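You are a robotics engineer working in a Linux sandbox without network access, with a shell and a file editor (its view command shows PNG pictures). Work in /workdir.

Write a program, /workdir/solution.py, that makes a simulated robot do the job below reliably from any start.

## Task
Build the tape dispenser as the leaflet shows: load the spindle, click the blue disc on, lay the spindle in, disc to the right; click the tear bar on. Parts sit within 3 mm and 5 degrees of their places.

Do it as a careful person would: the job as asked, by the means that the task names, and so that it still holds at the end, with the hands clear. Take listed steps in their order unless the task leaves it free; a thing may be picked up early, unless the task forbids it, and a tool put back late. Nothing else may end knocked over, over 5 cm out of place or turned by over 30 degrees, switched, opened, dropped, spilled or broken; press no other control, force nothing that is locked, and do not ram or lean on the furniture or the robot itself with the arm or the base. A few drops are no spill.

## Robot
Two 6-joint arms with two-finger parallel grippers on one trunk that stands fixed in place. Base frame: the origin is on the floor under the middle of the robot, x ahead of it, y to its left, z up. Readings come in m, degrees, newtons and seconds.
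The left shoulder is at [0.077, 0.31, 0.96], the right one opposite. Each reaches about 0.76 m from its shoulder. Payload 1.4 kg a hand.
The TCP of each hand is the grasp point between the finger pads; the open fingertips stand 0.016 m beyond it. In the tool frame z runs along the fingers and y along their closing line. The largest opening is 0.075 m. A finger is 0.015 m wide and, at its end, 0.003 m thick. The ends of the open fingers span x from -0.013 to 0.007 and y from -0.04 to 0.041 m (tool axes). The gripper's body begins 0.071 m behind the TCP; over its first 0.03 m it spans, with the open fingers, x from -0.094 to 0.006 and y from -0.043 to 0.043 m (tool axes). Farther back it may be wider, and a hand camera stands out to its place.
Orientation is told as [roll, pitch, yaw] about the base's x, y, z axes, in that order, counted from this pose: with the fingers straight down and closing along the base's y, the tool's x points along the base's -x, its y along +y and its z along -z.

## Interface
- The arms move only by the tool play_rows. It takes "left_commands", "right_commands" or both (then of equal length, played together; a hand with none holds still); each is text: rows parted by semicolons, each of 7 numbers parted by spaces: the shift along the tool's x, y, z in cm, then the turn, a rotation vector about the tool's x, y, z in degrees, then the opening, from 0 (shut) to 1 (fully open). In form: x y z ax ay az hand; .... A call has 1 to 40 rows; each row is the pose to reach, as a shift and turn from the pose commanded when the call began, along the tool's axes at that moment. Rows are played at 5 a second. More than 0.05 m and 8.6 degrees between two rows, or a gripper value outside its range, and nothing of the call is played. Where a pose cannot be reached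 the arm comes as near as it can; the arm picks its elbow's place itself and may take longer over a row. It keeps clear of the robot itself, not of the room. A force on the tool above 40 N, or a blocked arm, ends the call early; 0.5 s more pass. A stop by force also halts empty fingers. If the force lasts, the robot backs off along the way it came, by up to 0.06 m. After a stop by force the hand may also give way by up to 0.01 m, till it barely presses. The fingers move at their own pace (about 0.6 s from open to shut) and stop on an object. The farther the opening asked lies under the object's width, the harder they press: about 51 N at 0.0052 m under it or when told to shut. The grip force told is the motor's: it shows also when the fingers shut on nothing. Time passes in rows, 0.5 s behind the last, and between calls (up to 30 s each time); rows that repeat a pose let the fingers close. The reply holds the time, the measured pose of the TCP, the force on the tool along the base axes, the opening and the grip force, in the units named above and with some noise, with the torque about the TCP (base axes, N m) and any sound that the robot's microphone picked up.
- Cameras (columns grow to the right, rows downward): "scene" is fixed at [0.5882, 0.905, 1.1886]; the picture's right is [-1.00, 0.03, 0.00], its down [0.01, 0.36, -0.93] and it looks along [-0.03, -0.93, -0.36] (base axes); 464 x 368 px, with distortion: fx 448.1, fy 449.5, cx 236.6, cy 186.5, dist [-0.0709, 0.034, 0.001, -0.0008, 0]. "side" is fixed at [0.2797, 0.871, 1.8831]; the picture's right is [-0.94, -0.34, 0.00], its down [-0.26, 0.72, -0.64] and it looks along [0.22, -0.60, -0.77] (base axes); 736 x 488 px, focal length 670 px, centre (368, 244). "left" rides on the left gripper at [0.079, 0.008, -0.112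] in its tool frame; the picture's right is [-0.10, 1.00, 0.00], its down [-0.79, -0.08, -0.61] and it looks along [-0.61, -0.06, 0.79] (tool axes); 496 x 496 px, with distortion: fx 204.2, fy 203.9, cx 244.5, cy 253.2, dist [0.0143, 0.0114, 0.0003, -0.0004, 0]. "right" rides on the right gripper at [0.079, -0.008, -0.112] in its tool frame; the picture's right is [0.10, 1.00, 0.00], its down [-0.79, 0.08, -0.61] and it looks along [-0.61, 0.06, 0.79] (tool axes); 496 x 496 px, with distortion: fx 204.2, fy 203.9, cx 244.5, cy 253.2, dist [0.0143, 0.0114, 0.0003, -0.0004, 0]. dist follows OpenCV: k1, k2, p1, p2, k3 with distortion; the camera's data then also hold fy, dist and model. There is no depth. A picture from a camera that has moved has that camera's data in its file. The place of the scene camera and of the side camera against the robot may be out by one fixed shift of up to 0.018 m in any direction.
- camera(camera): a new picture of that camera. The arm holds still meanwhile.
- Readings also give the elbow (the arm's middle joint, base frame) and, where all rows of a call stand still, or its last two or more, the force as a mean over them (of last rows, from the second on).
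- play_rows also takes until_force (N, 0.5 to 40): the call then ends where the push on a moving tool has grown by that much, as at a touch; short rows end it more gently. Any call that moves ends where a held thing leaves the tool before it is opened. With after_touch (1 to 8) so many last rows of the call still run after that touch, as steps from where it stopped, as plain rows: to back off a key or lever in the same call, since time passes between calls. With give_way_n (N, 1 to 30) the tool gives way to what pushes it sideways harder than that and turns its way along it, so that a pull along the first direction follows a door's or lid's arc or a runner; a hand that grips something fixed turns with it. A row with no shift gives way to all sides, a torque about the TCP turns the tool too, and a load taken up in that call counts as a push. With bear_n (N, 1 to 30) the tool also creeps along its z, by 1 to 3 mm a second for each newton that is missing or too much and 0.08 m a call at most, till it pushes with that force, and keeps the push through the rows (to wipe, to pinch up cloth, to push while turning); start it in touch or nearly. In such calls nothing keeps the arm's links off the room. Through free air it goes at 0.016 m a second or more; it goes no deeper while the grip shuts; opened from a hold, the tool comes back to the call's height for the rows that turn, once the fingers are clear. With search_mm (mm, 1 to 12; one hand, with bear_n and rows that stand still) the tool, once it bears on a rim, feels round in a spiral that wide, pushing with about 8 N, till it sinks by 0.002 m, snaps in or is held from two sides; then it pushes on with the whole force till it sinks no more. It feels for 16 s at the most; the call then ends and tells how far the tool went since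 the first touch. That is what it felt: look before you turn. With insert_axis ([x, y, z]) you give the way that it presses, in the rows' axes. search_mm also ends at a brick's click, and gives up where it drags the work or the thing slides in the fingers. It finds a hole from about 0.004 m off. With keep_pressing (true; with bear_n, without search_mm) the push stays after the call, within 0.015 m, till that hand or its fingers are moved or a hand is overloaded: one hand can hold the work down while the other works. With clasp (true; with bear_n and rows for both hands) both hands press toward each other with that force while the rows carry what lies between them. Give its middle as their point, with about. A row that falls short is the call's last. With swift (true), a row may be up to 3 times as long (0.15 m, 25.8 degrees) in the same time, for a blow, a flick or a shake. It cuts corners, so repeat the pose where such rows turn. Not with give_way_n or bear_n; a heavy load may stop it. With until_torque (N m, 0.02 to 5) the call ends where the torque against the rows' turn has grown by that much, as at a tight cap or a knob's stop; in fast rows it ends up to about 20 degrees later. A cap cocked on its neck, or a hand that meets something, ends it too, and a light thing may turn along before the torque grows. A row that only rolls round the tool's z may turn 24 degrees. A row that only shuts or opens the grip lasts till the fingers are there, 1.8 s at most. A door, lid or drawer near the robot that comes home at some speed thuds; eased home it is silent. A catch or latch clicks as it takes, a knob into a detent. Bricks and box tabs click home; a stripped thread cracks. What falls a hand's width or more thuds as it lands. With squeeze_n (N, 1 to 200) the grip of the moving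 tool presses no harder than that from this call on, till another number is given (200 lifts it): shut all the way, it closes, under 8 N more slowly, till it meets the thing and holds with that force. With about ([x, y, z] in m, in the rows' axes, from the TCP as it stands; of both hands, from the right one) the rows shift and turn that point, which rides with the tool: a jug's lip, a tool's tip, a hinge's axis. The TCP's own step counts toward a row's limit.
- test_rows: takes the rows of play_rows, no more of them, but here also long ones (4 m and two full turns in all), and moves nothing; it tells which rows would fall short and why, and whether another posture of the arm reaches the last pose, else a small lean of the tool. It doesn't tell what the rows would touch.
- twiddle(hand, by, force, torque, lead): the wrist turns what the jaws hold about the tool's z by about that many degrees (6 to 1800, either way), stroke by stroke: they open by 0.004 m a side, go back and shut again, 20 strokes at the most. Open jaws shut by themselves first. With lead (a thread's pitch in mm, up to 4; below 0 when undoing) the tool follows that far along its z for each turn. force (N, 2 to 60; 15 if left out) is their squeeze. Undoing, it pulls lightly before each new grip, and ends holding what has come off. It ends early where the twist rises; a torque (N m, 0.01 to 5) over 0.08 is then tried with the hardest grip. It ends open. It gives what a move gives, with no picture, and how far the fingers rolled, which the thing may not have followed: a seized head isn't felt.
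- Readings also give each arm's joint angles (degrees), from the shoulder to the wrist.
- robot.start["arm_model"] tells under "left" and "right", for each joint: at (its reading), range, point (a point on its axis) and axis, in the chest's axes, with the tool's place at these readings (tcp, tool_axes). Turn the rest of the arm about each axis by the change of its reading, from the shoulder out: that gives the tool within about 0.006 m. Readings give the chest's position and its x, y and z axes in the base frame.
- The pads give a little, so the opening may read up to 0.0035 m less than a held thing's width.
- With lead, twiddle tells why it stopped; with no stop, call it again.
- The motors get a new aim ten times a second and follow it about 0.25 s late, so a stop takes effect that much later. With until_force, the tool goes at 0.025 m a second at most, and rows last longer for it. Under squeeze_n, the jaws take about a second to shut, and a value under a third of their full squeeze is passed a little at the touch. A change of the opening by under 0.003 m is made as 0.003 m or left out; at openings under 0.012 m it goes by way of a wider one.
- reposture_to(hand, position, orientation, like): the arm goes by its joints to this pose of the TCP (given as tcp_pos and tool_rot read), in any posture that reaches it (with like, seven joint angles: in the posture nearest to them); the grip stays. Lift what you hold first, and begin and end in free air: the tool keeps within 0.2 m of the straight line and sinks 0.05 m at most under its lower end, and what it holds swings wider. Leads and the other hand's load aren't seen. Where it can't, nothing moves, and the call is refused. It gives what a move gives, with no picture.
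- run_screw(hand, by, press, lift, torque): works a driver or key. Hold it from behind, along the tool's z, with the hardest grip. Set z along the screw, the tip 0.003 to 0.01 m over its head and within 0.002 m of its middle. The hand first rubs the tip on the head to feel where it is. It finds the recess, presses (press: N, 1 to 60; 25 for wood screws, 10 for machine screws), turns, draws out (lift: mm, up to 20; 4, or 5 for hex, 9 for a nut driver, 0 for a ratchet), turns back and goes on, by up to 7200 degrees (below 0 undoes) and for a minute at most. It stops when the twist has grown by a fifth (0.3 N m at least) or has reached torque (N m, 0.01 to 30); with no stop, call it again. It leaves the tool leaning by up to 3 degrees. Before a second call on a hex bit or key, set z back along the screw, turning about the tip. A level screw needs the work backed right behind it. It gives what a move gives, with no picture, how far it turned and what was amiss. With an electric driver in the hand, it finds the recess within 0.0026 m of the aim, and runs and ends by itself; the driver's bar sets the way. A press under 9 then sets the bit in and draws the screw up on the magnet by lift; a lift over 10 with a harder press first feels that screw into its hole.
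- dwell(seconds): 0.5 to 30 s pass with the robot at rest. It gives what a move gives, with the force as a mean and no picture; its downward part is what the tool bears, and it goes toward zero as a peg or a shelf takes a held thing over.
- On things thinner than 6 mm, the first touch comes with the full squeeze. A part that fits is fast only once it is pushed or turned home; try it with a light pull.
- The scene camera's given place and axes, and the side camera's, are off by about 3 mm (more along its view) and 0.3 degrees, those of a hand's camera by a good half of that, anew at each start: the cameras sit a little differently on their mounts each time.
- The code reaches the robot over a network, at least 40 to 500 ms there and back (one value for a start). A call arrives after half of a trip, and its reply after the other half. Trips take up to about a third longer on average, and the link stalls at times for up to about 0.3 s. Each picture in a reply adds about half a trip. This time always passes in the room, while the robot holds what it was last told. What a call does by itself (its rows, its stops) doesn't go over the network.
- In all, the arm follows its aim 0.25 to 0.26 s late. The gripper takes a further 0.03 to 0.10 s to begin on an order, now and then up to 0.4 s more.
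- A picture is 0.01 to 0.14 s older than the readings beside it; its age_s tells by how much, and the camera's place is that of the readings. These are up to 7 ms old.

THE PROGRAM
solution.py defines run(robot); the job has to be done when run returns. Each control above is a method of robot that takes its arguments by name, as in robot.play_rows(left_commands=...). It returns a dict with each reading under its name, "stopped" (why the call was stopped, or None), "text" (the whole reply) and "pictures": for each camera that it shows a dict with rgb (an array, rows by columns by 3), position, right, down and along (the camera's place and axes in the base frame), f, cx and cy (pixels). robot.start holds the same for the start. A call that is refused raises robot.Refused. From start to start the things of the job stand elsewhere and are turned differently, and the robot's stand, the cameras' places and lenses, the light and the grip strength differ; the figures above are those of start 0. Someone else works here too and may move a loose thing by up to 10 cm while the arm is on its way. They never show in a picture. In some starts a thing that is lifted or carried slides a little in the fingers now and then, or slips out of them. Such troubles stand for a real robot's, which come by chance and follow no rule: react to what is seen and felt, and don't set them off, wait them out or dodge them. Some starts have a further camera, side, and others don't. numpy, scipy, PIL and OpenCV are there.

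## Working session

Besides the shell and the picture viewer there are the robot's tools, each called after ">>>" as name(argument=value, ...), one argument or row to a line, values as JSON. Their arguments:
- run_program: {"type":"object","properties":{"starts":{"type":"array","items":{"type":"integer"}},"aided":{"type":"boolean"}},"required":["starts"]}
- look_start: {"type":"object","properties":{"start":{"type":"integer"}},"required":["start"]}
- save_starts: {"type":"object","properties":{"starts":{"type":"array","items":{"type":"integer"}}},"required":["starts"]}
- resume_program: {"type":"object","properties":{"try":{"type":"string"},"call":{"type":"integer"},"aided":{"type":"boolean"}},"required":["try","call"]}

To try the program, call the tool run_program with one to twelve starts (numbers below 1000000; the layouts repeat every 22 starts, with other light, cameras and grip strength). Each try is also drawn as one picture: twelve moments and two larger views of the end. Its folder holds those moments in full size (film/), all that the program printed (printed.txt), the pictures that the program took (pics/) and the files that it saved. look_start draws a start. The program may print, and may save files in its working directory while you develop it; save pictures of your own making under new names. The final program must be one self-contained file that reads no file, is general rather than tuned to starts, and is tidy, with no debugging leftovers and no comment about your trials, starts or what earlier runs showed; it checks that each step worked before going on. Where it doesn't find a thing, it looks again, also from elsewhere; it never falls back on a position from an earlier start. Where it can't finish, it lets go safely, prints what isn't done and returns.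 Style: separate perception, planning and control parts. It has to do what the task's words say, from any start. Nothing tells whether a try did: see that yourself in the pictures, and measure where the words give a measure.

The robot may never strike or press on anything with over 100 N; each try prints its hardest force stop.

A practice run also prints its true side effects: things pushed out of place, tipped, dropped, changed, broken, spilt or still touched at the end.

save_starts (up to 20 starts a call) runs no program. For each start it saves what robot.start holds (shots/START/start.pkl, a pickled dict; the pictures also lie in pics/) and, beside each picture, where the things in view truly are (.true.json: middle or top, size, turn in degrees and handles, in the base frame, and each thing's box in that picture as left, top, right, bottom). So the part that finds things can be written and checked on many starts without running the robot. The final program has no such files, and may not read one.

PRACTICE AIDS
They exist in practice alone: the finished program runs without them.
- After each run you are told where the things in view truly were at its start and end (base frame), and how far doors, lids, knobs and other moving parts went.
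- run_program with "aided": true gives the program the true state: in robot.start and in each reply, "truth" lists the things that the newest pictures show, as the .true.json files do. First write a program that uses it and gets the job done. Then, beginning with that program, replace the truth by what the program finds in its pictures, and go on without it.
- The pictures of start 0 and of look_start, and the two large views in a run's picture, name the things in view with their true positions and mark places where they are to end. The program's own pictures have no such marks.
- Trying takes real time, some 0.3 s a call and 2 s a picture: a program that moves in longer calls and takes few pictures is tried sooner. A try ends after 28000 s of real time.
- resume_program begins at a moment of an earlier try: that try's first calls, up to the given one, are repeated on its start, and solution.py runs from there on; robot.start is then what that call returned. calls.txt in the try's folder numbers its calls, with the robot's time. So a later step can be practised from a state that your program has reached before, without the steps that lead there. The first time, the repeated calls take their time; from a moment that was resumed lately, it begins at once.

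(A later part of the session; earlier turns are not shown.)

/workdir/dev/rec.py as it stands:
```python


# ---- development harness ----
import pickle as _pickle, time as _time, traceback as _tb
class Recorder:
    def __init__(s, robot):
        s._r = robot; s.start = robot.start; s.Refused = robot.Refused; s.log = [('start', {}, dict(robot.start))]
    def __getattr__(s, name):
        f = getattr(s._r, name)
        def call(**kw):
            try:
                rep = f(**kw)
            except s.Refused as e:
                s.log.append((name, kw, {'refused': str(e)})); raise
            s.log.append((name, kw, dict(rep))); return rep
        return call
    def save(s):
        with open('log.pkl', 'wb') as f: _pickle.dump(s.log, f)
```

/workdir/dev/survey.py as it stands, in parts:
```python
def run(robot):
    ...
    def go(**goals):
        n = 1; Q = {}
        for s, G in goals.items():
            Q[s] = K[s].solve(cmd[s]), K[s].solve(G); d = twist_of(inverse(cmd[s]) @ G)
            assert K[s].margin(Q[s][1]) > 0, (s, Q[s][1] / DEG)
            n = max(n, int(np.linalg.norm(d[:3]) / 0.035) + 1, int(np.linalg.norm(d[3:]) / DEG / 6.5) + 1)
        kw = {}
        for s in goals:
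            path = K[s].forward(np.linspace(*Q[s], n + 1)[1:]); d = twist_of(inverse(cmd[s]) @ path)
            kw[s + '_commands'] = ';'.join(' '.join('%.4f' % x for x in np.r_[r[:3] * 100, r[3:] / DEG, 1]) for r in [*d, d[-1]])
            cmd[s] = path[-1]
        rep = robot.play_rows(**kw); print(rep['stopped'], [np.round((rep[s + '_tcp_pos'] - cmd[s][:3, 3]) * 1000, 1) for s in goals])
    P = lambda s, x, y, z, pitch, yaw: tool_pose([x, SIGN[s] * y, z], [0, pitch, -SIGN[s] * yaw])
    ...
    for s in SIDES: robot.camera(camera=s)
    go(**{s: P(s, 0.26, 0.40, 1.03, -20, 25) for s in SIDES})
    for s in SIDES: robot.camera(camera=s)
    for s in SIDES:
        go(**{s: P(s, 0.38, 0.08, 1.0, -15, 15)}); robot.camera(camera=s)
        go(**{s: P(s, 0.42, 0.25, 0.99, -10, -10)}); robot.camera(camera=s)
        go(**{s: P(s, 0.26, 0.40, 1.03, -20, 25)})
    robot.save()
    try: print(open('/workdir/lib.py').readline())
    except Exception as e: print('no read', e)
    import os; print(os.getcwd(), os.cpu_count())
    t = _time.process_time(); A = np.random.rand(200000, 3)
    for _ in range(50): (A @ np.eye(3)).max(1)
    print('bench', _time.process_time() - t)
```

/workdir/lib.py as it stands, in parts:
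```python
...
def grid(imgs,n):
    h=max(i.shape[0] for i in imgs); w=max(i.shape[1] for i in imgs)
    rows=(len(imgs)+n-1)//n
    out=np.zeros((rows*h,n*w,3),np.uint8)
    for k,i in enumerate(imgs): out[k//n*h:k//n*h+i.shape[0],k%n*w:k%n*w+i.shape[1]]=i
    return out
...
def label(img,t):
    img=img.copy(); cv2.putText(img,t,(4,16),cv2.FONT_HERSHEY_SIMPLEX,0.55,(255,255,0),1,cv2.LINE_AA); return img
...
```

>>> run_program(
  starts=[0,1,2,3,4,5,6,7,8,9,10,11],
  aided=true,
)

```text
start 0: the program ran to its end; ended at 20 s after 16 calls; force stops 0; side effects: none; picture: runs/007_start0/film.png
truly, at the start (base frame, m): dispenser base middle [0.514, -0.053, 0.798], turned -92.0 degrees; side plate middle [0.535, -0.192, 0.804], turned -90.0 degrees; side plate middle [0.535, -0.248, 0.804], turned -90.0 degrees; tape spindle middle [0.441, 0.104, 0.827], turned 88.0 degrees; red tape roll middle [0.433, 0.326, 0.773], turned -178.0 degrees; yellow tape roll middle [0.575, 0.317, 0.774], turned -59.0 degrees; spacer ring middle [0.565, 0.15, 0.771], turned -90.0 degrees; blue end disc middle [0.445, -0.22, 0.773], turned -90.0 degrees; tear bar middle [0.37, -0.22, 0.765], turned -90.0 degrees; tape roll board middle [0.5, 0.21, 0.772], turned -90.0 degrees; side plate board middle [0.465, -0.22, 0.762], turned -90.0 degrees
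truly, at the end (base frame, m): dispenser base middle [0.514, -0.053, 0.798], turned -92.0 degrees; side plate middle [0.535, -0.192, 0.804], turned -90.0 degrees; side plate middle [0.535, -0.248, 0.804], turned -90.0 degrees; tape spindle middle [0.441, 0.104, 0.827], turned 88.0 degrees; red tape roll middle [0.433, 0.326, 0.773], turned -178.0 degrees; yellow tape roll middle [0.575, 0.317, 0.774], turned -59.0 degrees; spacer ring middle [0.565, 0.15, 0.771], turned -90.0 degrees; blue end disc middle [0.445, -0.22, 0.773], turned -90.0 degrees; tear bar middle [0.37, -0.22, 0.765], turned -90.0 degrees; side plate board middle [0.465, -0.22, 0.762], turned -90.0 degrees; tape roll board middle [0.5, 0.21, 0.772], turned -90.0 degrees
None [array([-1.9, -0.4, -0.3]), array([-2.6, -0.5, -0.9])]
None [array([0.5, 1.8, 0.1]), array([-0.9, -2.7,  1. ])]
None [array([-2.8,  0.8,  0.6])]
None [array([ 1.6,  1.2, -2. ])]
None [array([ 0.9,  2.6, -0.4])]
None [array([-2.5, -0.9, -0.4])]
None [array([ 2. , -1.5,  0.6])]
None [array([-1.2, -1.3, -0.8])]
import pickle, json, glob, os, numpy as np, cv2

/workdir/runs/007_start0 2
bench 0.44764799899999996

start 1: the program ran to its end; ended at 26 s after 16 calls; force stops 0; side effects: none; picture: runs/007_start1/film.png
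truly, at the start (base frame, m): dispenser base middle [0.532, 0.041, 0.798], turned 86.0 degrees; side plate middle [0.485, -0.142, 0.804], turned -90.0 degrees; side plate middle [0.485, -0.198, 0.804], turned -90.0 degrees; tape spindle middle [0.327, 0.158, 0.827], turned -8.0 degrees; red tape roll middle [0.301, 0.324, 0.768], turned 173.0 degrees; yellow tape roll middle [0.471, 0.353, 0.774], turned -166.0 degrees; spacer ring middle [0.498, 0.199, 0.771], turned -94.0 degrees; blue end disc middle [0.395, -0.17, 0.773], turned -90.0 degrees; tear bar middle [0.302, -0.148, 0.765], turned -118.0 degrees; tape roll board middle [0.437, 0.263, 0.772], turned -94.0 degrees; side plate board middle [0.415, -0.17, 0.762], turned -90.0 degrees
truly, at the end (base frame, m): dispenser base middle [0.532, 0.041, 0.798], turned 86.0 degrees; side plate middle [0.485, -0.142, 0.804], turned -90.0 degrees; side plate middle [0.485, -0.198, 0.804], turned -90.0 degrees; tape spindle middle [0.327, 0.158, 0.827], turned -8.0 degrees; red tape roll middle [0.301, 0.324, 0.768], turned 173.0 degrees; yellow tape roll middle [0.471, 0.353, 0.774], turned -166.0 degrees; spacer ring middle [0.498, 0.199, 0.771], turned -94.0 degrees; blue end disc middle [0.395, -0.17, 0.773], turned -90.0 degrees; tear bar middle [0.302, -0.148, 0.765], turned -118.0 degrees; tape roll board middle [0.437, 0.263, 0.772], turned -94.0 degrees; side plate board middle [0.415, -0.17, 0.762], turned -90.0 degrees
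None [array([-3. , -0.5, -1. ]), array([ 1.1,  1.9, -1.1])]
None [array([-0.3,  1.6,  0.9]), array([-0.1, -2.2,  1.2])]
None [array([-2.2,  0.4,  1.5])]
None [array([ 2.5,  0.9, -0.9])]
None [array([-0.9,  1.7, -0.4])]
None [array([-3. , -0.1, -0.4])]
None [array([ 2.2, -1.8, -0.7])]
None [array([ 0.8, -2.4, -0.4])]
import pickle, json, glob, os, numpy as np, cv2

/workdir/runs/007_start1 2
bench 0.4521178760000001

start 2: the program ran to its end; ended at 20 s after 16 calls; force stops 0; side effects: none; picture: runs/007_start2/film.png
truly, at the start (base frame, m): dispenser base middle [0.413, 0.04, 0.798], turned -84.0 degrees; side plate middle [0.45, -0.137, 0.804], turned -93.0 degrees; side plate middle [0.448, -0.193, 0.804], turned -93.0 degrees; tape spindle middle [0.297, 0.199, 0.827], turned -82.0 degrees; red tape roll middle [0.333, 0.387, 0.772], turned -149.0 degrees; yellow tape roll middle [0.464, 0.326, 0.778], turned -89.0 degrees; spacer ring middle [0.466, 0.206, 0.771], turned -89.0 degrees; blue end disc middle [0.359, -0.161, 0.773], turned -93.0 degrees; tear bar middle [0.241, -0.186, 0.759], turned -93.0 degrees; tape roll board middle [0.4, 0.265, 0.772], turned -89.0 degrees; side plate board middle [0.379, -0.162, 0.762], turned -93.0 degrees; tape dispenser leaflet middle [0.711, 0.219, 0.883], turned -87.0 degrees; bagged beige trousers middle [0.652, -0.423, 0.779], turned -103.0 degrees; folded sarong middle [0.653, -0.424, 0.759], turned -103.0 degrees; open laundry bag middle [0.665, -0.427, 0.771]
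truly, at the end (base frame, m): dispenser base middle [0.413, 0.04, 0.798], turned -84.0 degrees; side plate middle [0.45, -0.137, 0.804], turned -93.0 degrees; side plate middle [0.448, -0.193, 0.804], turned -93.0 degrees; tape spindle middle [0.297, 0.199, 0.827], turned -82.0 degrees; red tape roll middle [0.333, 0.387, 0.772], turned -149.0 degrees; yellow tape roll middle [0.464, 0.326, 0.778], turned -89.0 degrees; spacer ring middle [0.466, 0.206, 0.771], turned -89.0 degrees; blue end disc middle [0.359, -0.161, 0.773], turned -93.0 degrees; tear bar middle [0.241, -0.186, 0.759], turned -93.0 degrees; tape roll board middle [0.4, 0.265, 0.772], turned -89.0 degrees; side plate board middle [0.379, -0.162, 0.762], turned -93.0 degrees
None [array([ 1.4, -0.6,  0.2]), array([ 3.4,  0.3, -0.1])]
None [array([0.6, 3. , 0.3]), array([-0.9, -4. ,  1.1])]
None [array([ 0.2, -0.2, -2. ])]
None [array([-0.9,  2.7, -2.1])]
None [array([ 1.5,  2.5, -1.3])]
None [array([-1.4,  3.1,  5.7])]
None [array([ 0.4, -2.1, -0.9])]
None [array([ 1.2, -2.3,  2.5])]
import pickle, json, glob, os, numpy as np, cv2

/workdir/runs/007_start2 2
bench 0.44485901

start 3: the program ran to its end; ended at 24 s after 16 calls; force stops 0; side effects: none; picture: runs/007_start3/film.png
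truly, at the start (base frame, m): dispenser base middle [0.426, 0.026, 0.798], turned -69.0 degrees; side plate middle [0.435, -0.142, 0.804], turned -90.0 degrees; side plate middle [0.435, -0.198, 0.804], turned -90.0 degrees; tape spindle middle [0.34, 0.2, 0.827], turned -90.0 degrees; red tape roll middle [0.333, 0.392, 0.772], turned 26.0 degrees; yellow tape roll middle [0.465, 0.32, 0.778], turned -90.0 degrees; spacer ring middle [0.465, 0.2, 0.771], turned -90.0 degrees; blue end disc middle [0.345, -0.17, 0.773], turned -90.0 degrees; tear bar middle [0.259, -0.242, 0.765], turned -107.0 degrees; side plate board middle [0.365, -0.17, 0.762], turned -90.0 degrees; tape roll board middle [0.4, 0.26, 0.772], turned -90.0 degrees; tape dispenser leaflet middle [0.721, 0.177, 0.883], turned -84.0 degrees
truly, at the end (base frame, m): dispenser base middle [0.426, 0.026, 0.798], turned -69.0 degrees; side plate middle [0.435, -0.142, 0.804], turned -90.0 degrees; side plate middle [0.435, -0.198, 0.804], turned -90.0 degrees; tape spindle middle [0.34, 0.2, 0.827], turned -90.0 degrees; red tape roll middle [0.333, 0.392, 0.772], turned 26.0 degrees; yellow tape roll middle [0.465, 0.32, 0.778], turned -90.0 degrees; spacer ring middle [0.465, 0.2, 0.771], turned -90.0 degrees; blue end disc middle [0.345, -0.17, 0.773], turned -90.0 degrees; tear bar middle [0.259, -0.242, 0.765], turned -107.0 degrees; tape roll board middle [0.4, 0.26, 0.772], turned -90.0 degrees; side plate board middle [0.365, -0.17, 0.762], turned -90.0 degrees
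None [array([ 0.6, -2.3,  1.1]), array([-2.5, -0.2, -0.6])]
None [array([ 0.1,  4.1, -0.7]), array([ 0.7, -2.1, -0.5])]
None [array([-1.3, -3.3, -0.6])]
None [array([ 0.9, -2.2, -2.4])]
None [array([-2.3,  1.3,  0.3])]
None [array([-3.6, -1.7,  3. ])]
None [array([ 3.4, -1.5,  0.7])]
None [array([ 0.3, -1.9, -1.6])]
import pickle, json, glob, os, numpy as np, cv2

/workdir/runs/007_start3 2
bench 0.44603217199999995

start 4: the program ran to its end; ended at 20 s after 16 calls; force stops 0; side effects: none; picture: runs/007_start4/film.png
truly, at the start (base frame, m): dispenser base middle [0.545, 0.021, 0.798], turned -93.0 degrees; side plate middle [0.485, -0.142, 0.804], turned -90.0 degrees; side plate middle [0.485, -0.198, 0.804], turned -90.0 degrees; tape spindle middle [0.338, 0.157, 0.827], turned 161.0 degrees; red tape roll middle [0.326, 0.336, 0.771], turned -140.0 degrees; yellow tape roll middle [0.524, 0.396, 0.772], turned 93.0 degrees; spacer ring middle [0.515, 0.2, 0.771], turned -90.0 degrees; blue end disc middle [0.395, -0.17, 0.773], turned -90.0 degrees; tear bar middle [0.273, -0.184, 0.759], turned -80.0 degrees; side plate board middle [0.415, -0.17, 0.762], turned -90.0 degrees; tape roll board middle [0.45, 0.26, 0.772], turned -90.0 degrees
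truly, at the end (base frame, m): dispenser base middle [0.545, 0.021, 0.798], turned -93.0 degrees; side plate middle [0.485, -0.142, 0.804], turned -90.0 degrees; side plate middle [0.485, -0.198, 0.804], turned -90.0 degrees; tape spindle middle [0.338, 0.157, 0.827], turned 161.0 degrees; red tape roll middle [0.326, 0.336, 0.771], turned -140.0 degrees; yellow tape roll middle [0.524, 0.396, 0.772], turned 93.0 degrees; spacer ring middle [0.515, 0.2, 0.771], turned -90.0 degrees; blue end disc middle [0.395, -0.17, 0.773], turned -90.0 degrees; tear bar middle [0.273, -0.184, 0.759], turned -80.0 degrees; tape roll board middle [0.45, 0.26, 0.772], turned -90.0 degrees; side plate board middle [0.415, -0.17, 0.762], turned -90.0 degrees
None [array([-2.2, -0.7, -0.8]), array([-0.5,  1.6, -1.5])]
None [array([-0.9,  0. ,  1.1]), array([-0.7, -0.6,  0.4])]
None [array([-0.1, -1.1,  0.6])]
None [array([ 2. , -0.7, -1.6])]
None [array([0.4, 1.7, 0.7])]
None [array([-1.7, -0.6, -0.1])]
None [array([ 1.8, -2.1, -0.9])]
None [array([ 1.2, -2.4,  0.6])]
import pickle, json, glob, os, numpy as np, cv2

/workdir/runs/007_start4 2
bench 0.43900450700000004

start 5: the program ran to its end; ended at 18 s after 16 calls; force stops 0; side effects: none; picture: runs/007_start5/film.png
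truly, at the start (base frame, m): dispenser base middle [0.46, -0.032, 0.798], turned 108.0 degrees; side plate middle [0.485, -0.192, 0.804], turned -90.0 degrees; side plate middle [0.485, -0.248, 0.804], turned -90.0 degrees; tape spindle middle [0.39, 0.15, 0.827], turned -90.0 degrees; red tape roll middle [0.386, 0.327, 0.772], turned 14.0 degrees; yellow tape roll middle [0.516, 0.342, 0.772], turned -177.0 degrees; spacer ring middle [0.515, 0.15, 0.771], turned -90.0 degrees; blue end disc middle [0.395, -0.22, 0.773], turned -90.0 degrees; tear bar middle [0.322, -0.199, 0.765], turned 97.0 degrees; tape roll board middle [0.45, 0.21, 0.772], turned -90.0 degrees; side plate board middle [0.415, -0.22, 0.762], turned -90.0 degrees
truly, at the end (base frame, m): dispenser base middle [0.46, -0.032, 0.798], turned 108.0 degrees; side plate middle [0.485, -0.192, 0.804], turned -90.0 degrees; side plate middle [0.485, -0.248, 0.804], turned -90.0 degrees; tape spindle middle [0.39, 0.15, 0.827], turned -90.0 degrees; red tape roll middle [0.386, 0.327, 0.772], turned 14.0 degrees; yellow tape roll middle [0.516, 0.342, 0.772], turned -177.0 degrees; spacer ring middle [0.515, 0.15, 0.771], turned -90.0 degrees; blue end disc middle [0.395, -0.22, 0.773], turned -90.0 degrees; tear bar middle [0.322, -0.199, 0.765], turned 97.0 degrees; side plate board middle [0.415, -0.22, 0.762], turned -90.0 degrees; tape roll board middle [0.45, 0.21, 0.772], turned -90.0 degrees
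None [array([-3.5, -2.3, -0.2]), array([-2.7,  0.7,  0.2])]
None [array([0.2, 3.7, 0.2]), array([-0.8,  0.9,  1.3])]
None [array([-3.3,  1.6,  0.7])]
None [array([ 3.9,  1.2, -2.4])]
None [array([1.9, 0.4, 0.6])]
None [array([-3.1,  3.1, -0.9])]
None [array([1.7, 2.4, 0.8])]
None [array([ 3. , -1.2,  0. ])]
import pickle, json, glob, os, numpy as np, cv2

/workdir/runs/007_start5 2
bench 0.435587018

start 6: the program ran to its end; ended at 23 s after 16 calls; force stops 0; side effects: none; picture: runs/007_start6/film.png
truly, at the start (base frame, m): dispenser base middle [0.543, -0.048, 0.798], turned -96.0 degrees; side plate middle [0.535, -0.192, 0.804], turned -90.0 degrees; side plate middle [0.535, -0.248, 0.804], turned -90.0 degrees; tape spindle middle [0.426, 0.159, 0.827], turned -94.0 degrees; red tape roll middle [0.35, 0.304, 0.768], turned -165.0 degrees; yellow tape roll middle [0.583, 0.319, 0.774], turned -80.0 degrees; spacer ring middle [0.55, 0.15, 0.771], turned -94.0 degrees; blue end disc middle [0.445, -0.22, 0.773], turned -90.0 degrees; tear bar middle [0.332, -0.269, 0.759], turned 92.0 degrees; tape roll board middle [0.489, 0.214, 0.772], turned -94.0 degrees; side plate board middle [0.465, -0.22, 0.762], turned -90.0 degrees
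truly, at the end (base frame, m): dispenser base middle [0.543, -0.048, 0.798], turned -96.0 degrees; side plate middle [0.535, -0.192, 0.804], turned -90.0 degrees; side plate middle [0.535, -0.248, 0.804], turned -90.0 degrees; tape spindle middle [0.426, 0.159, 0.827], turned -94.0 degrees; red tape roll middle [0.35, 0.304, 0.768], turned -165.0 degrees; yellow tape roll middle [0.583, 0.319, 0.774], turned -80.0 degrees; spacer ring middle [0.55, 0.15, 0.771], turned -94.0 degrees; blue end disc middle [0.445, -0.22, 0.773], turned -90.0 degrees; tear bar middle [0.332, -0.269, 0.759], turned 92.0 degrees; side plate board middle [0.465, -0.22, 0.762], turned -90.0 degrees; tape roll board middle [0.489, 0.214, 0.772], turned -94.0 degrees
None [array([ 1.6, -1.6, -0.5]), array([ 1.7,  1.1, -1.1])]
None [array([-0.2,  1. ,  1.4]), array([-2.5, -0.1, -0.5])]
None [array([-3.7, -1.2,  1.1])]
None [array([ 1.7,  1.5, -1. ])]
None [array([3.2, 3.3, 1.1])]
None [array([-0.3, -0.5,  0.7])]
None [array([ 3.2, -1.6,  0. ])]
None [array([ 0.4, -2.5, -1.1])]
import pickle, json, glob, os, numpy as np, cv2

/workdir/runs/007_start6 2
bench 0.46041353900000004

start 7: the program ran to its end; ended at 25 s after 16 calls; force stops 0; side effects: none; picture: runs/007_start7/film.png
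truly, at the start (base frame, m): dispenser base middle [0.484, -0.054, 0.798], turned -94.0 degrees; side plate middle [0.485, -0.242, 0.804], turned -90.0 degrees; side plate middle [0.485, -0.298, 0.804], turned -90.0 degrees; tape spindle middle [0.39, 0.1, 0.827], turned -90.0 degrees; red tape roll middle [0.349, 0.226, 0.775], turned -27.0 degrees; yellow tape roll middle [0.526, 0.284, 0.773], turned 114.0 degrees; spacer ring middle [0.515, 0.1, 0.771], turned -90.0 degrees; blue end disc middle [0.393, -0.228, 0.773], turned -4.0 degrees; tear bar middle [0.286, -0.253, 0.764], turned 15.0 degrees; side plate board middle [0.415, -0.27, 0.762], turned -90.0 degrees; tape roll board middle [0.45, 0.16, 0.772], turned -90.0 degrees
truly, at the end (base frame, m): dispenser base middle [0.484, -0.054, 0.798], turned -94.0 degrees; side plate middle [0.485, -0.242, 0.804], turned -90.0 degrees; side plate middle [0.485, -0.298, 0.804], turned -90.0 degrees; tape spindle middle [0.39, 0.1, 0.827], turned -90.0 degrees; red tape roll middle [0.349, 0.226, 0.775], turned -27.0 degrees; yellow tape roll middle [0.526, 0.284, 0.773], turned 114.0 degrees; spacer ring middle [0.515, 0.1, 0.771], turned -90.0 degrees; blue end disc middle [0.393, -0.228, 0.773], turned -4.0 degrees; tear bar middle [0.286, -0.253, 0.764], turned 15.0 degrees; side plate board middle [0.415, -0.27, 0.762], turned -90.0 degrees; tape roll board middle [0.45, 0.16, 0.772], turned -90.0 degrees
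None [array([-0.1, -2.4, -0.2]), array([-2.9, -0.1, -0.5])]
None [array([0.4, 2.6, 0.1]), array([-1.1, -3.3,  0.9])]
None [array([-2. ,  1.2, -1.8])]
None [array([1.2, 1.2, 0.6])]
None [array([ 1.5,  0.6, -1.4])]
None [array([-4.1,  2.5,  2.7])]
None [array([ 4.3, -0.7, -0.9])]
None [array([ 1. , -0.5,  1.3])]
import pickle, json, glob, os, numpy as np, cv2

/workdir/runs/007_start7 2
bench 0.442571219

start 8: the program ran to its end; ended at 27 s after 16 calls; force stops 0; side effects: none; picture: runs/007_start8/film.png
truly, at the start (base frame, m): dispenser base middle [0.555, -0.135, 0.798], turned 90.0 degrees; side plate middle [0.535, -0.292, 0.804], turned -90.0 degrees; side plate middle [0.535, -0.348, 0.804], turned -90.0 degrees; tape spindle middle [0.367, 0.007, 0.819], turned 53.0 degrees; red tape roll middle [0.415, 0.197, 0.775], turned -5.0 degrees; yellow tape roll middle [0.582, 0.227, 0.774], turned 97.0 degrees; spacer ring middle [0.565, 0.05, 0.771], turned -90.0 degrees; blue end disc middle [0.445, -0.32, 0.773], turned -90.0 degrees; tear bar middle [0.359, -0.415, 0.759], turned -171.0 degrees; side plate board middle [0.465, -0.32, 0.762], turned -90.0 degrees; tape roll board middle [0.5, 0.11, 0.772], turned -90.0 degrees
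truly, at the end (base frame, m): dispenser base middle [0.555, -0.135, 0.798], turned 90.0 degrees; side plate middle [0.535, -0.292, 0.804], turned -90.0 degrees; side plate middle [0.535, -0.348, 0.804], turned -90.0 degrees; tape spindle middle [0.367, 0.007, 0.819], turned 53.0 degrees; red tape roll middle [0.415, 0.197, 0.775], turned -5.0 degrees; yellow tape roll middle [0.582, 0.227, 0.774], turned 97.0 degrees; spacer ring middle [0.565, 0.05, 0.771], turned -90.0 degrees; blue end disc middle [0.445, -0.32, 0.773], turned -90.0 degrees; tear bar middle [0.359, -0.415, 0.759], turned -171.0 degrees; side plate board middle [0.465, -0.32, 0.762], turned -90.0 degrees
None [array([ 1.4, -1.2, -1.1]), array([2.6, 3.5, 0.6])]
None [array([-2.5,  3. ,  0.7]), array([ 0.2, -1.3, -1.8])]
None [array([ 1.3, -2.1, -1.3])]
None [array([ 4.2, -0.4, -1.3])]
None [array([-1.7,  2. , -2.1])]
None [array([-2.3,  0.7, -0.2])]
None [array([ 3.3, -0.3, -1.2])]
None [array([-1.8, -2.2, -0.4])]
import pickle, json, glob, os, numpy as np, cv2

/workdir/runs/007_start8 2
bench 0.437789258

start 9: the program ran to its end; ended at 22 s after 16 calls; force stops 0; side effects: none; picture: runs/007_start9/film.png
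truly, at the start (base frame, m): dispenser base middle [0.501, 0.002, 0.798], turned -89.0 degrees; side plate middle [0.485, -0.142, 0.804], turned -90.0 degrees; side plate middle [0.485, -0.198, 0.804], turned -90.0 degrees; tape spindle middle [0.316, 0.14, 0.819], turned -2.0 degrees; red tape roll middle [0.403, 0.3, 0.777], turned 4.0 degrees; yellow tape roll middle [0.515, 0.32, 0.778], turned -90.0 degrees; spacer ring middle [0.515, 0.2, 0.771], turned -90.0 degrees; blue end disc middle [0.395, -0.17, 0.773], turned -90.0 degrees; tear bar middle [0.304, -0.267, 0.759], turned -18.0 degrees; side plate board middle [0.415, -0.17, 0.762], turned -90.0 degrees; tape roll board middle [0.45, 0.26, 0.772], turned -90.0 degrees
truly, at the end (base frame, m): dispenser base middle [0.501, 0.002, 0.798], turned -89.0 degrees; side plate middle [0.485, -0.142, 0.804], turned -90.0 degrees; side plate middle [0.485, -0.198, 0.804], turned -90.0 degrees; tape spindle middle [0.316, 0.14, 0.819], turned -2.0 degrees; red tape roll middle [0.403, 0.3, 0.777], turned 4.0 degrees; yellow tape roll middle [0.515, 0.32, 0.778], turned -90.0 degrees; spacer ring middle [0.515, 0.2, 0.771], turned -90.0 degrees; blue end disc middle [0.395, -0.17, 0.773], turned -90.0 degrees; tear bar middle [0.304, -0.267, 0.759], turned -18.0 degrees; tape roll board middle [0.45, 0.26, 0.772], turned -90.0 degrees; side plate board middle [0.415, -0.17, 0.762], turned -90.0 degrees
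None [array([-2.5, -1. ,  0. ]), array([-2.2,  5.3, -0.6])]
None [array([ 0.9, -0.1,  1.4]), array([-0.5, -3.1, -0.2])]
None [array([-5.2,  1.1,  0.8])]
None [array([ 0.9,  0.1, -2.1])]
None [array([-1.1,  2.6, -0.4])]
None [array([-3.4, -2.3,  1.7])]
None [array([ 1.1, -1.5,  0. ])]
None [array([ 2.8, -0.2, -2.1])]
import pickle, json, glob, os, numpy as np, cv2

/workdir/runs/007_start9 2
bench 0.45309145400000006

start 10: the program ran to its end; ended at 18 s after 16 calls; force stops 0; side effects: none; picture: runs/007_start10/film.png
truly, at the start (base frame, m): dispenser base middle [0.44, -0.03, 0.798], turned -90.0 degrees; side plate middle [0.435, -0.192, 0.804], turned -90.0 degrees; side plate middle [0.435, -0.248, 0.804], turned -90.0 degrees; tape spindle middle [0.296, 0.099, 0.827], turned 86.0 degrees; red tape roll middle [0.295, 0.227, 0.774], turned 92.0 degrees; yellow tape roll middle [0.463, 0.366, 0.767], turned 20.0 degrees; spacer ring middle [0.465, 0.15, 0.771], turned -90.0 degrees; blue end disc middle [0.345, -0.248, 0.773], turned 176.0 degrees; tear bar middle [0.344, -0.15, 0.765], turned 72.0 degrees; side plate board middle [0.365, -0.22, 0.762], turned -90.0 degrees; tape roll board middle [0.4, 0.21, 0.772], turned -90.0 degrees
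truly, at the end (base frame, m): dispenser base middle [0.44, -0.03, 0.798], turned -90.0 degrees; side plate middle [0.435, -0.192, 0.804], turned -90.0 degrees; side plate middle [0.435, -0.248, 0.804], turned -90.0 degrees; tape spindle middle [0.296, 0.099, 0.827], turned 86.0 degrees; red tape roll middle [0.295, 0.227, 0.774], turned 92.0 degrees; yellow tape roll middle [0.463, 0.366, 0.767], turned 20.0 degrees; spacer ring middle [0.465, 0.15, 0.771], turned -90.0 degrees; blue end disc middle [0.345, -0.248, 0.773], turned 176.0 degrees; tear bar middle [0.344, -0.15, 0.765], turned 72.0 degrees; side plate board middle [0.365, -0.22, 0.762], turned -90.0 degrees; tape roll board middle [0.4, 0.21, 0.772], turned -90.0 degrees
None [array([-2.8, -2.2, -1. ]), array([ 0.5,  3.1, -1. ])]
None [array([ 0.2,  2.4, -0.6]), array([-1. , -3.5,  0. ])]
None [array([-2.7,  1.4,  0. ])]
None [array([ 1.4,  2.1, -0.8])]
None [array([-1.1,  2.5,  0.6])]
None [array([-3.2, -1. ,  1.3])]
None [array([ 0.9, -0.7, -1.4])]
None [array([-0.8, -3.2, -0.6])]
import pickle, json, glob, os, numpy as np, cv2

/workdir/runs/007_start10 2
bench 0.448740433

start 11: the program ran to its end; ended at 20 s after 16 calls; force stops 0; side effects: none; picture: runs/007_start11/film.png
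truly, at the start (base frame, m): dispenser base middle [0.469, -0.09, 0.798], turned -86.0 degrees; side plate middle [0.485, -0.242, 0.804], turned -90.0 degrees; side plate middle [0.485, -0.298, 0.804], turned -90.0 degrees; tape spindle middle [0.391, 0.107, 0.827], turned -92.0 degrees; red tape roll middle [0.339, 0.271, 0.771], turned -163.0 degrees; yellow tape roll middle [0.539, 0.263, 0.776], turned 77.0 degrees; spacer ring middle [0.516, 0.103, 0.771], turned -92.0 degrees; blue end disc middle [0.395, -0.27, 0.773], turned -90.0 degrees; tear bar middle [0.289, -0.292, 0.764], turned 148.0 degrees; side plate board middle [0.415, -0.27, 0.762], turned -90.0 degrees; tape roll board middle [0.453, 0.165, 0.772], turned -92.0 degrees
truly, at the end (base frame, m): dispenser base middle [0.469, -0.09, 0.798], turned -86.0 degrees; side plate middle [0.485, -0.242, 0.804], turned -90.0 degrees; side plate middle [0.485, -0.298, 0.804], turned -90.0 degrees; tape spindle middle [0.391, 0.107, 0.827], turned -92.0 degrees; red tape roll middle [0.339, 0.271, 0.771], turned -163.0 degrees; yellow tape roll middle [0.539, 0.263, 0.776], turned 77.0 degrees; spacer ring middle [0.516, 0.103, 0.771], turned -92.0 degrees; blue end disc middle [0.395, -0.27, 0.773], turned -90.0 degrees; tear bar middle [0.289, -0.292, 0.764], turned 148.0 degrees; side plate board middle [0.415, -0.27, 0.762], turned -90.0 degrees; tape roll board middle [0.453, 0.165, 0.772], turned -92.0 degrees
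None [array([-0.3,  0.3, -0.8]), array([-0.5,  1.3, -0.4])]
None [array([-1.1,  3.3, -0.1]), array([-0.4, -2.2,  2.1])]
None [array([-3.3,  0.2, -1. ])]
None [array([ 1.3,  2.4, -2.2])]
None [array([1. , 1.2, 0.1])]
None [array([-5. ,  0. , -0.6])]
None [array([ 1.9, -0.7,  0. ])]
None [array([-0.3, -2.9,  0.2])]
import pickle, json, glob, os, numpy as np, cv2

/workdir/runs/007_start11 2
bench 0.46658595699999994
```

```bash
cd /workdir; python - <<'EOF'
s=open('dev/survey.py').read()
s=s[:s.index("    try: print(open")].replace("; print(rep['stopped'], [np.round((rep[s + '_tcp_pos'] - cmd[s][:3, 3]) * 1000, 1) for s in goals])","")
open('dev/survey.py','w').write(s)
EOF
cat src/a_geometry.py dev/rec.py dev/survey.py > solution.py; python -c "
from lib import *
ims=[]
for i in (2,4,8):
    L=pickle.load(open(f'runs/007_start{i}/log.pkl','rb'))
    P=[list(r['pictures'].items())[0] for n,k,r in L if n=='camera']
    ims+=[label(P[j][1]['rgb'][:400],f'{i} {j} {P[j][0]}') for j in (0,1,6)]
save('a',grid(ims,3))
"
```

```text
(no output)
```

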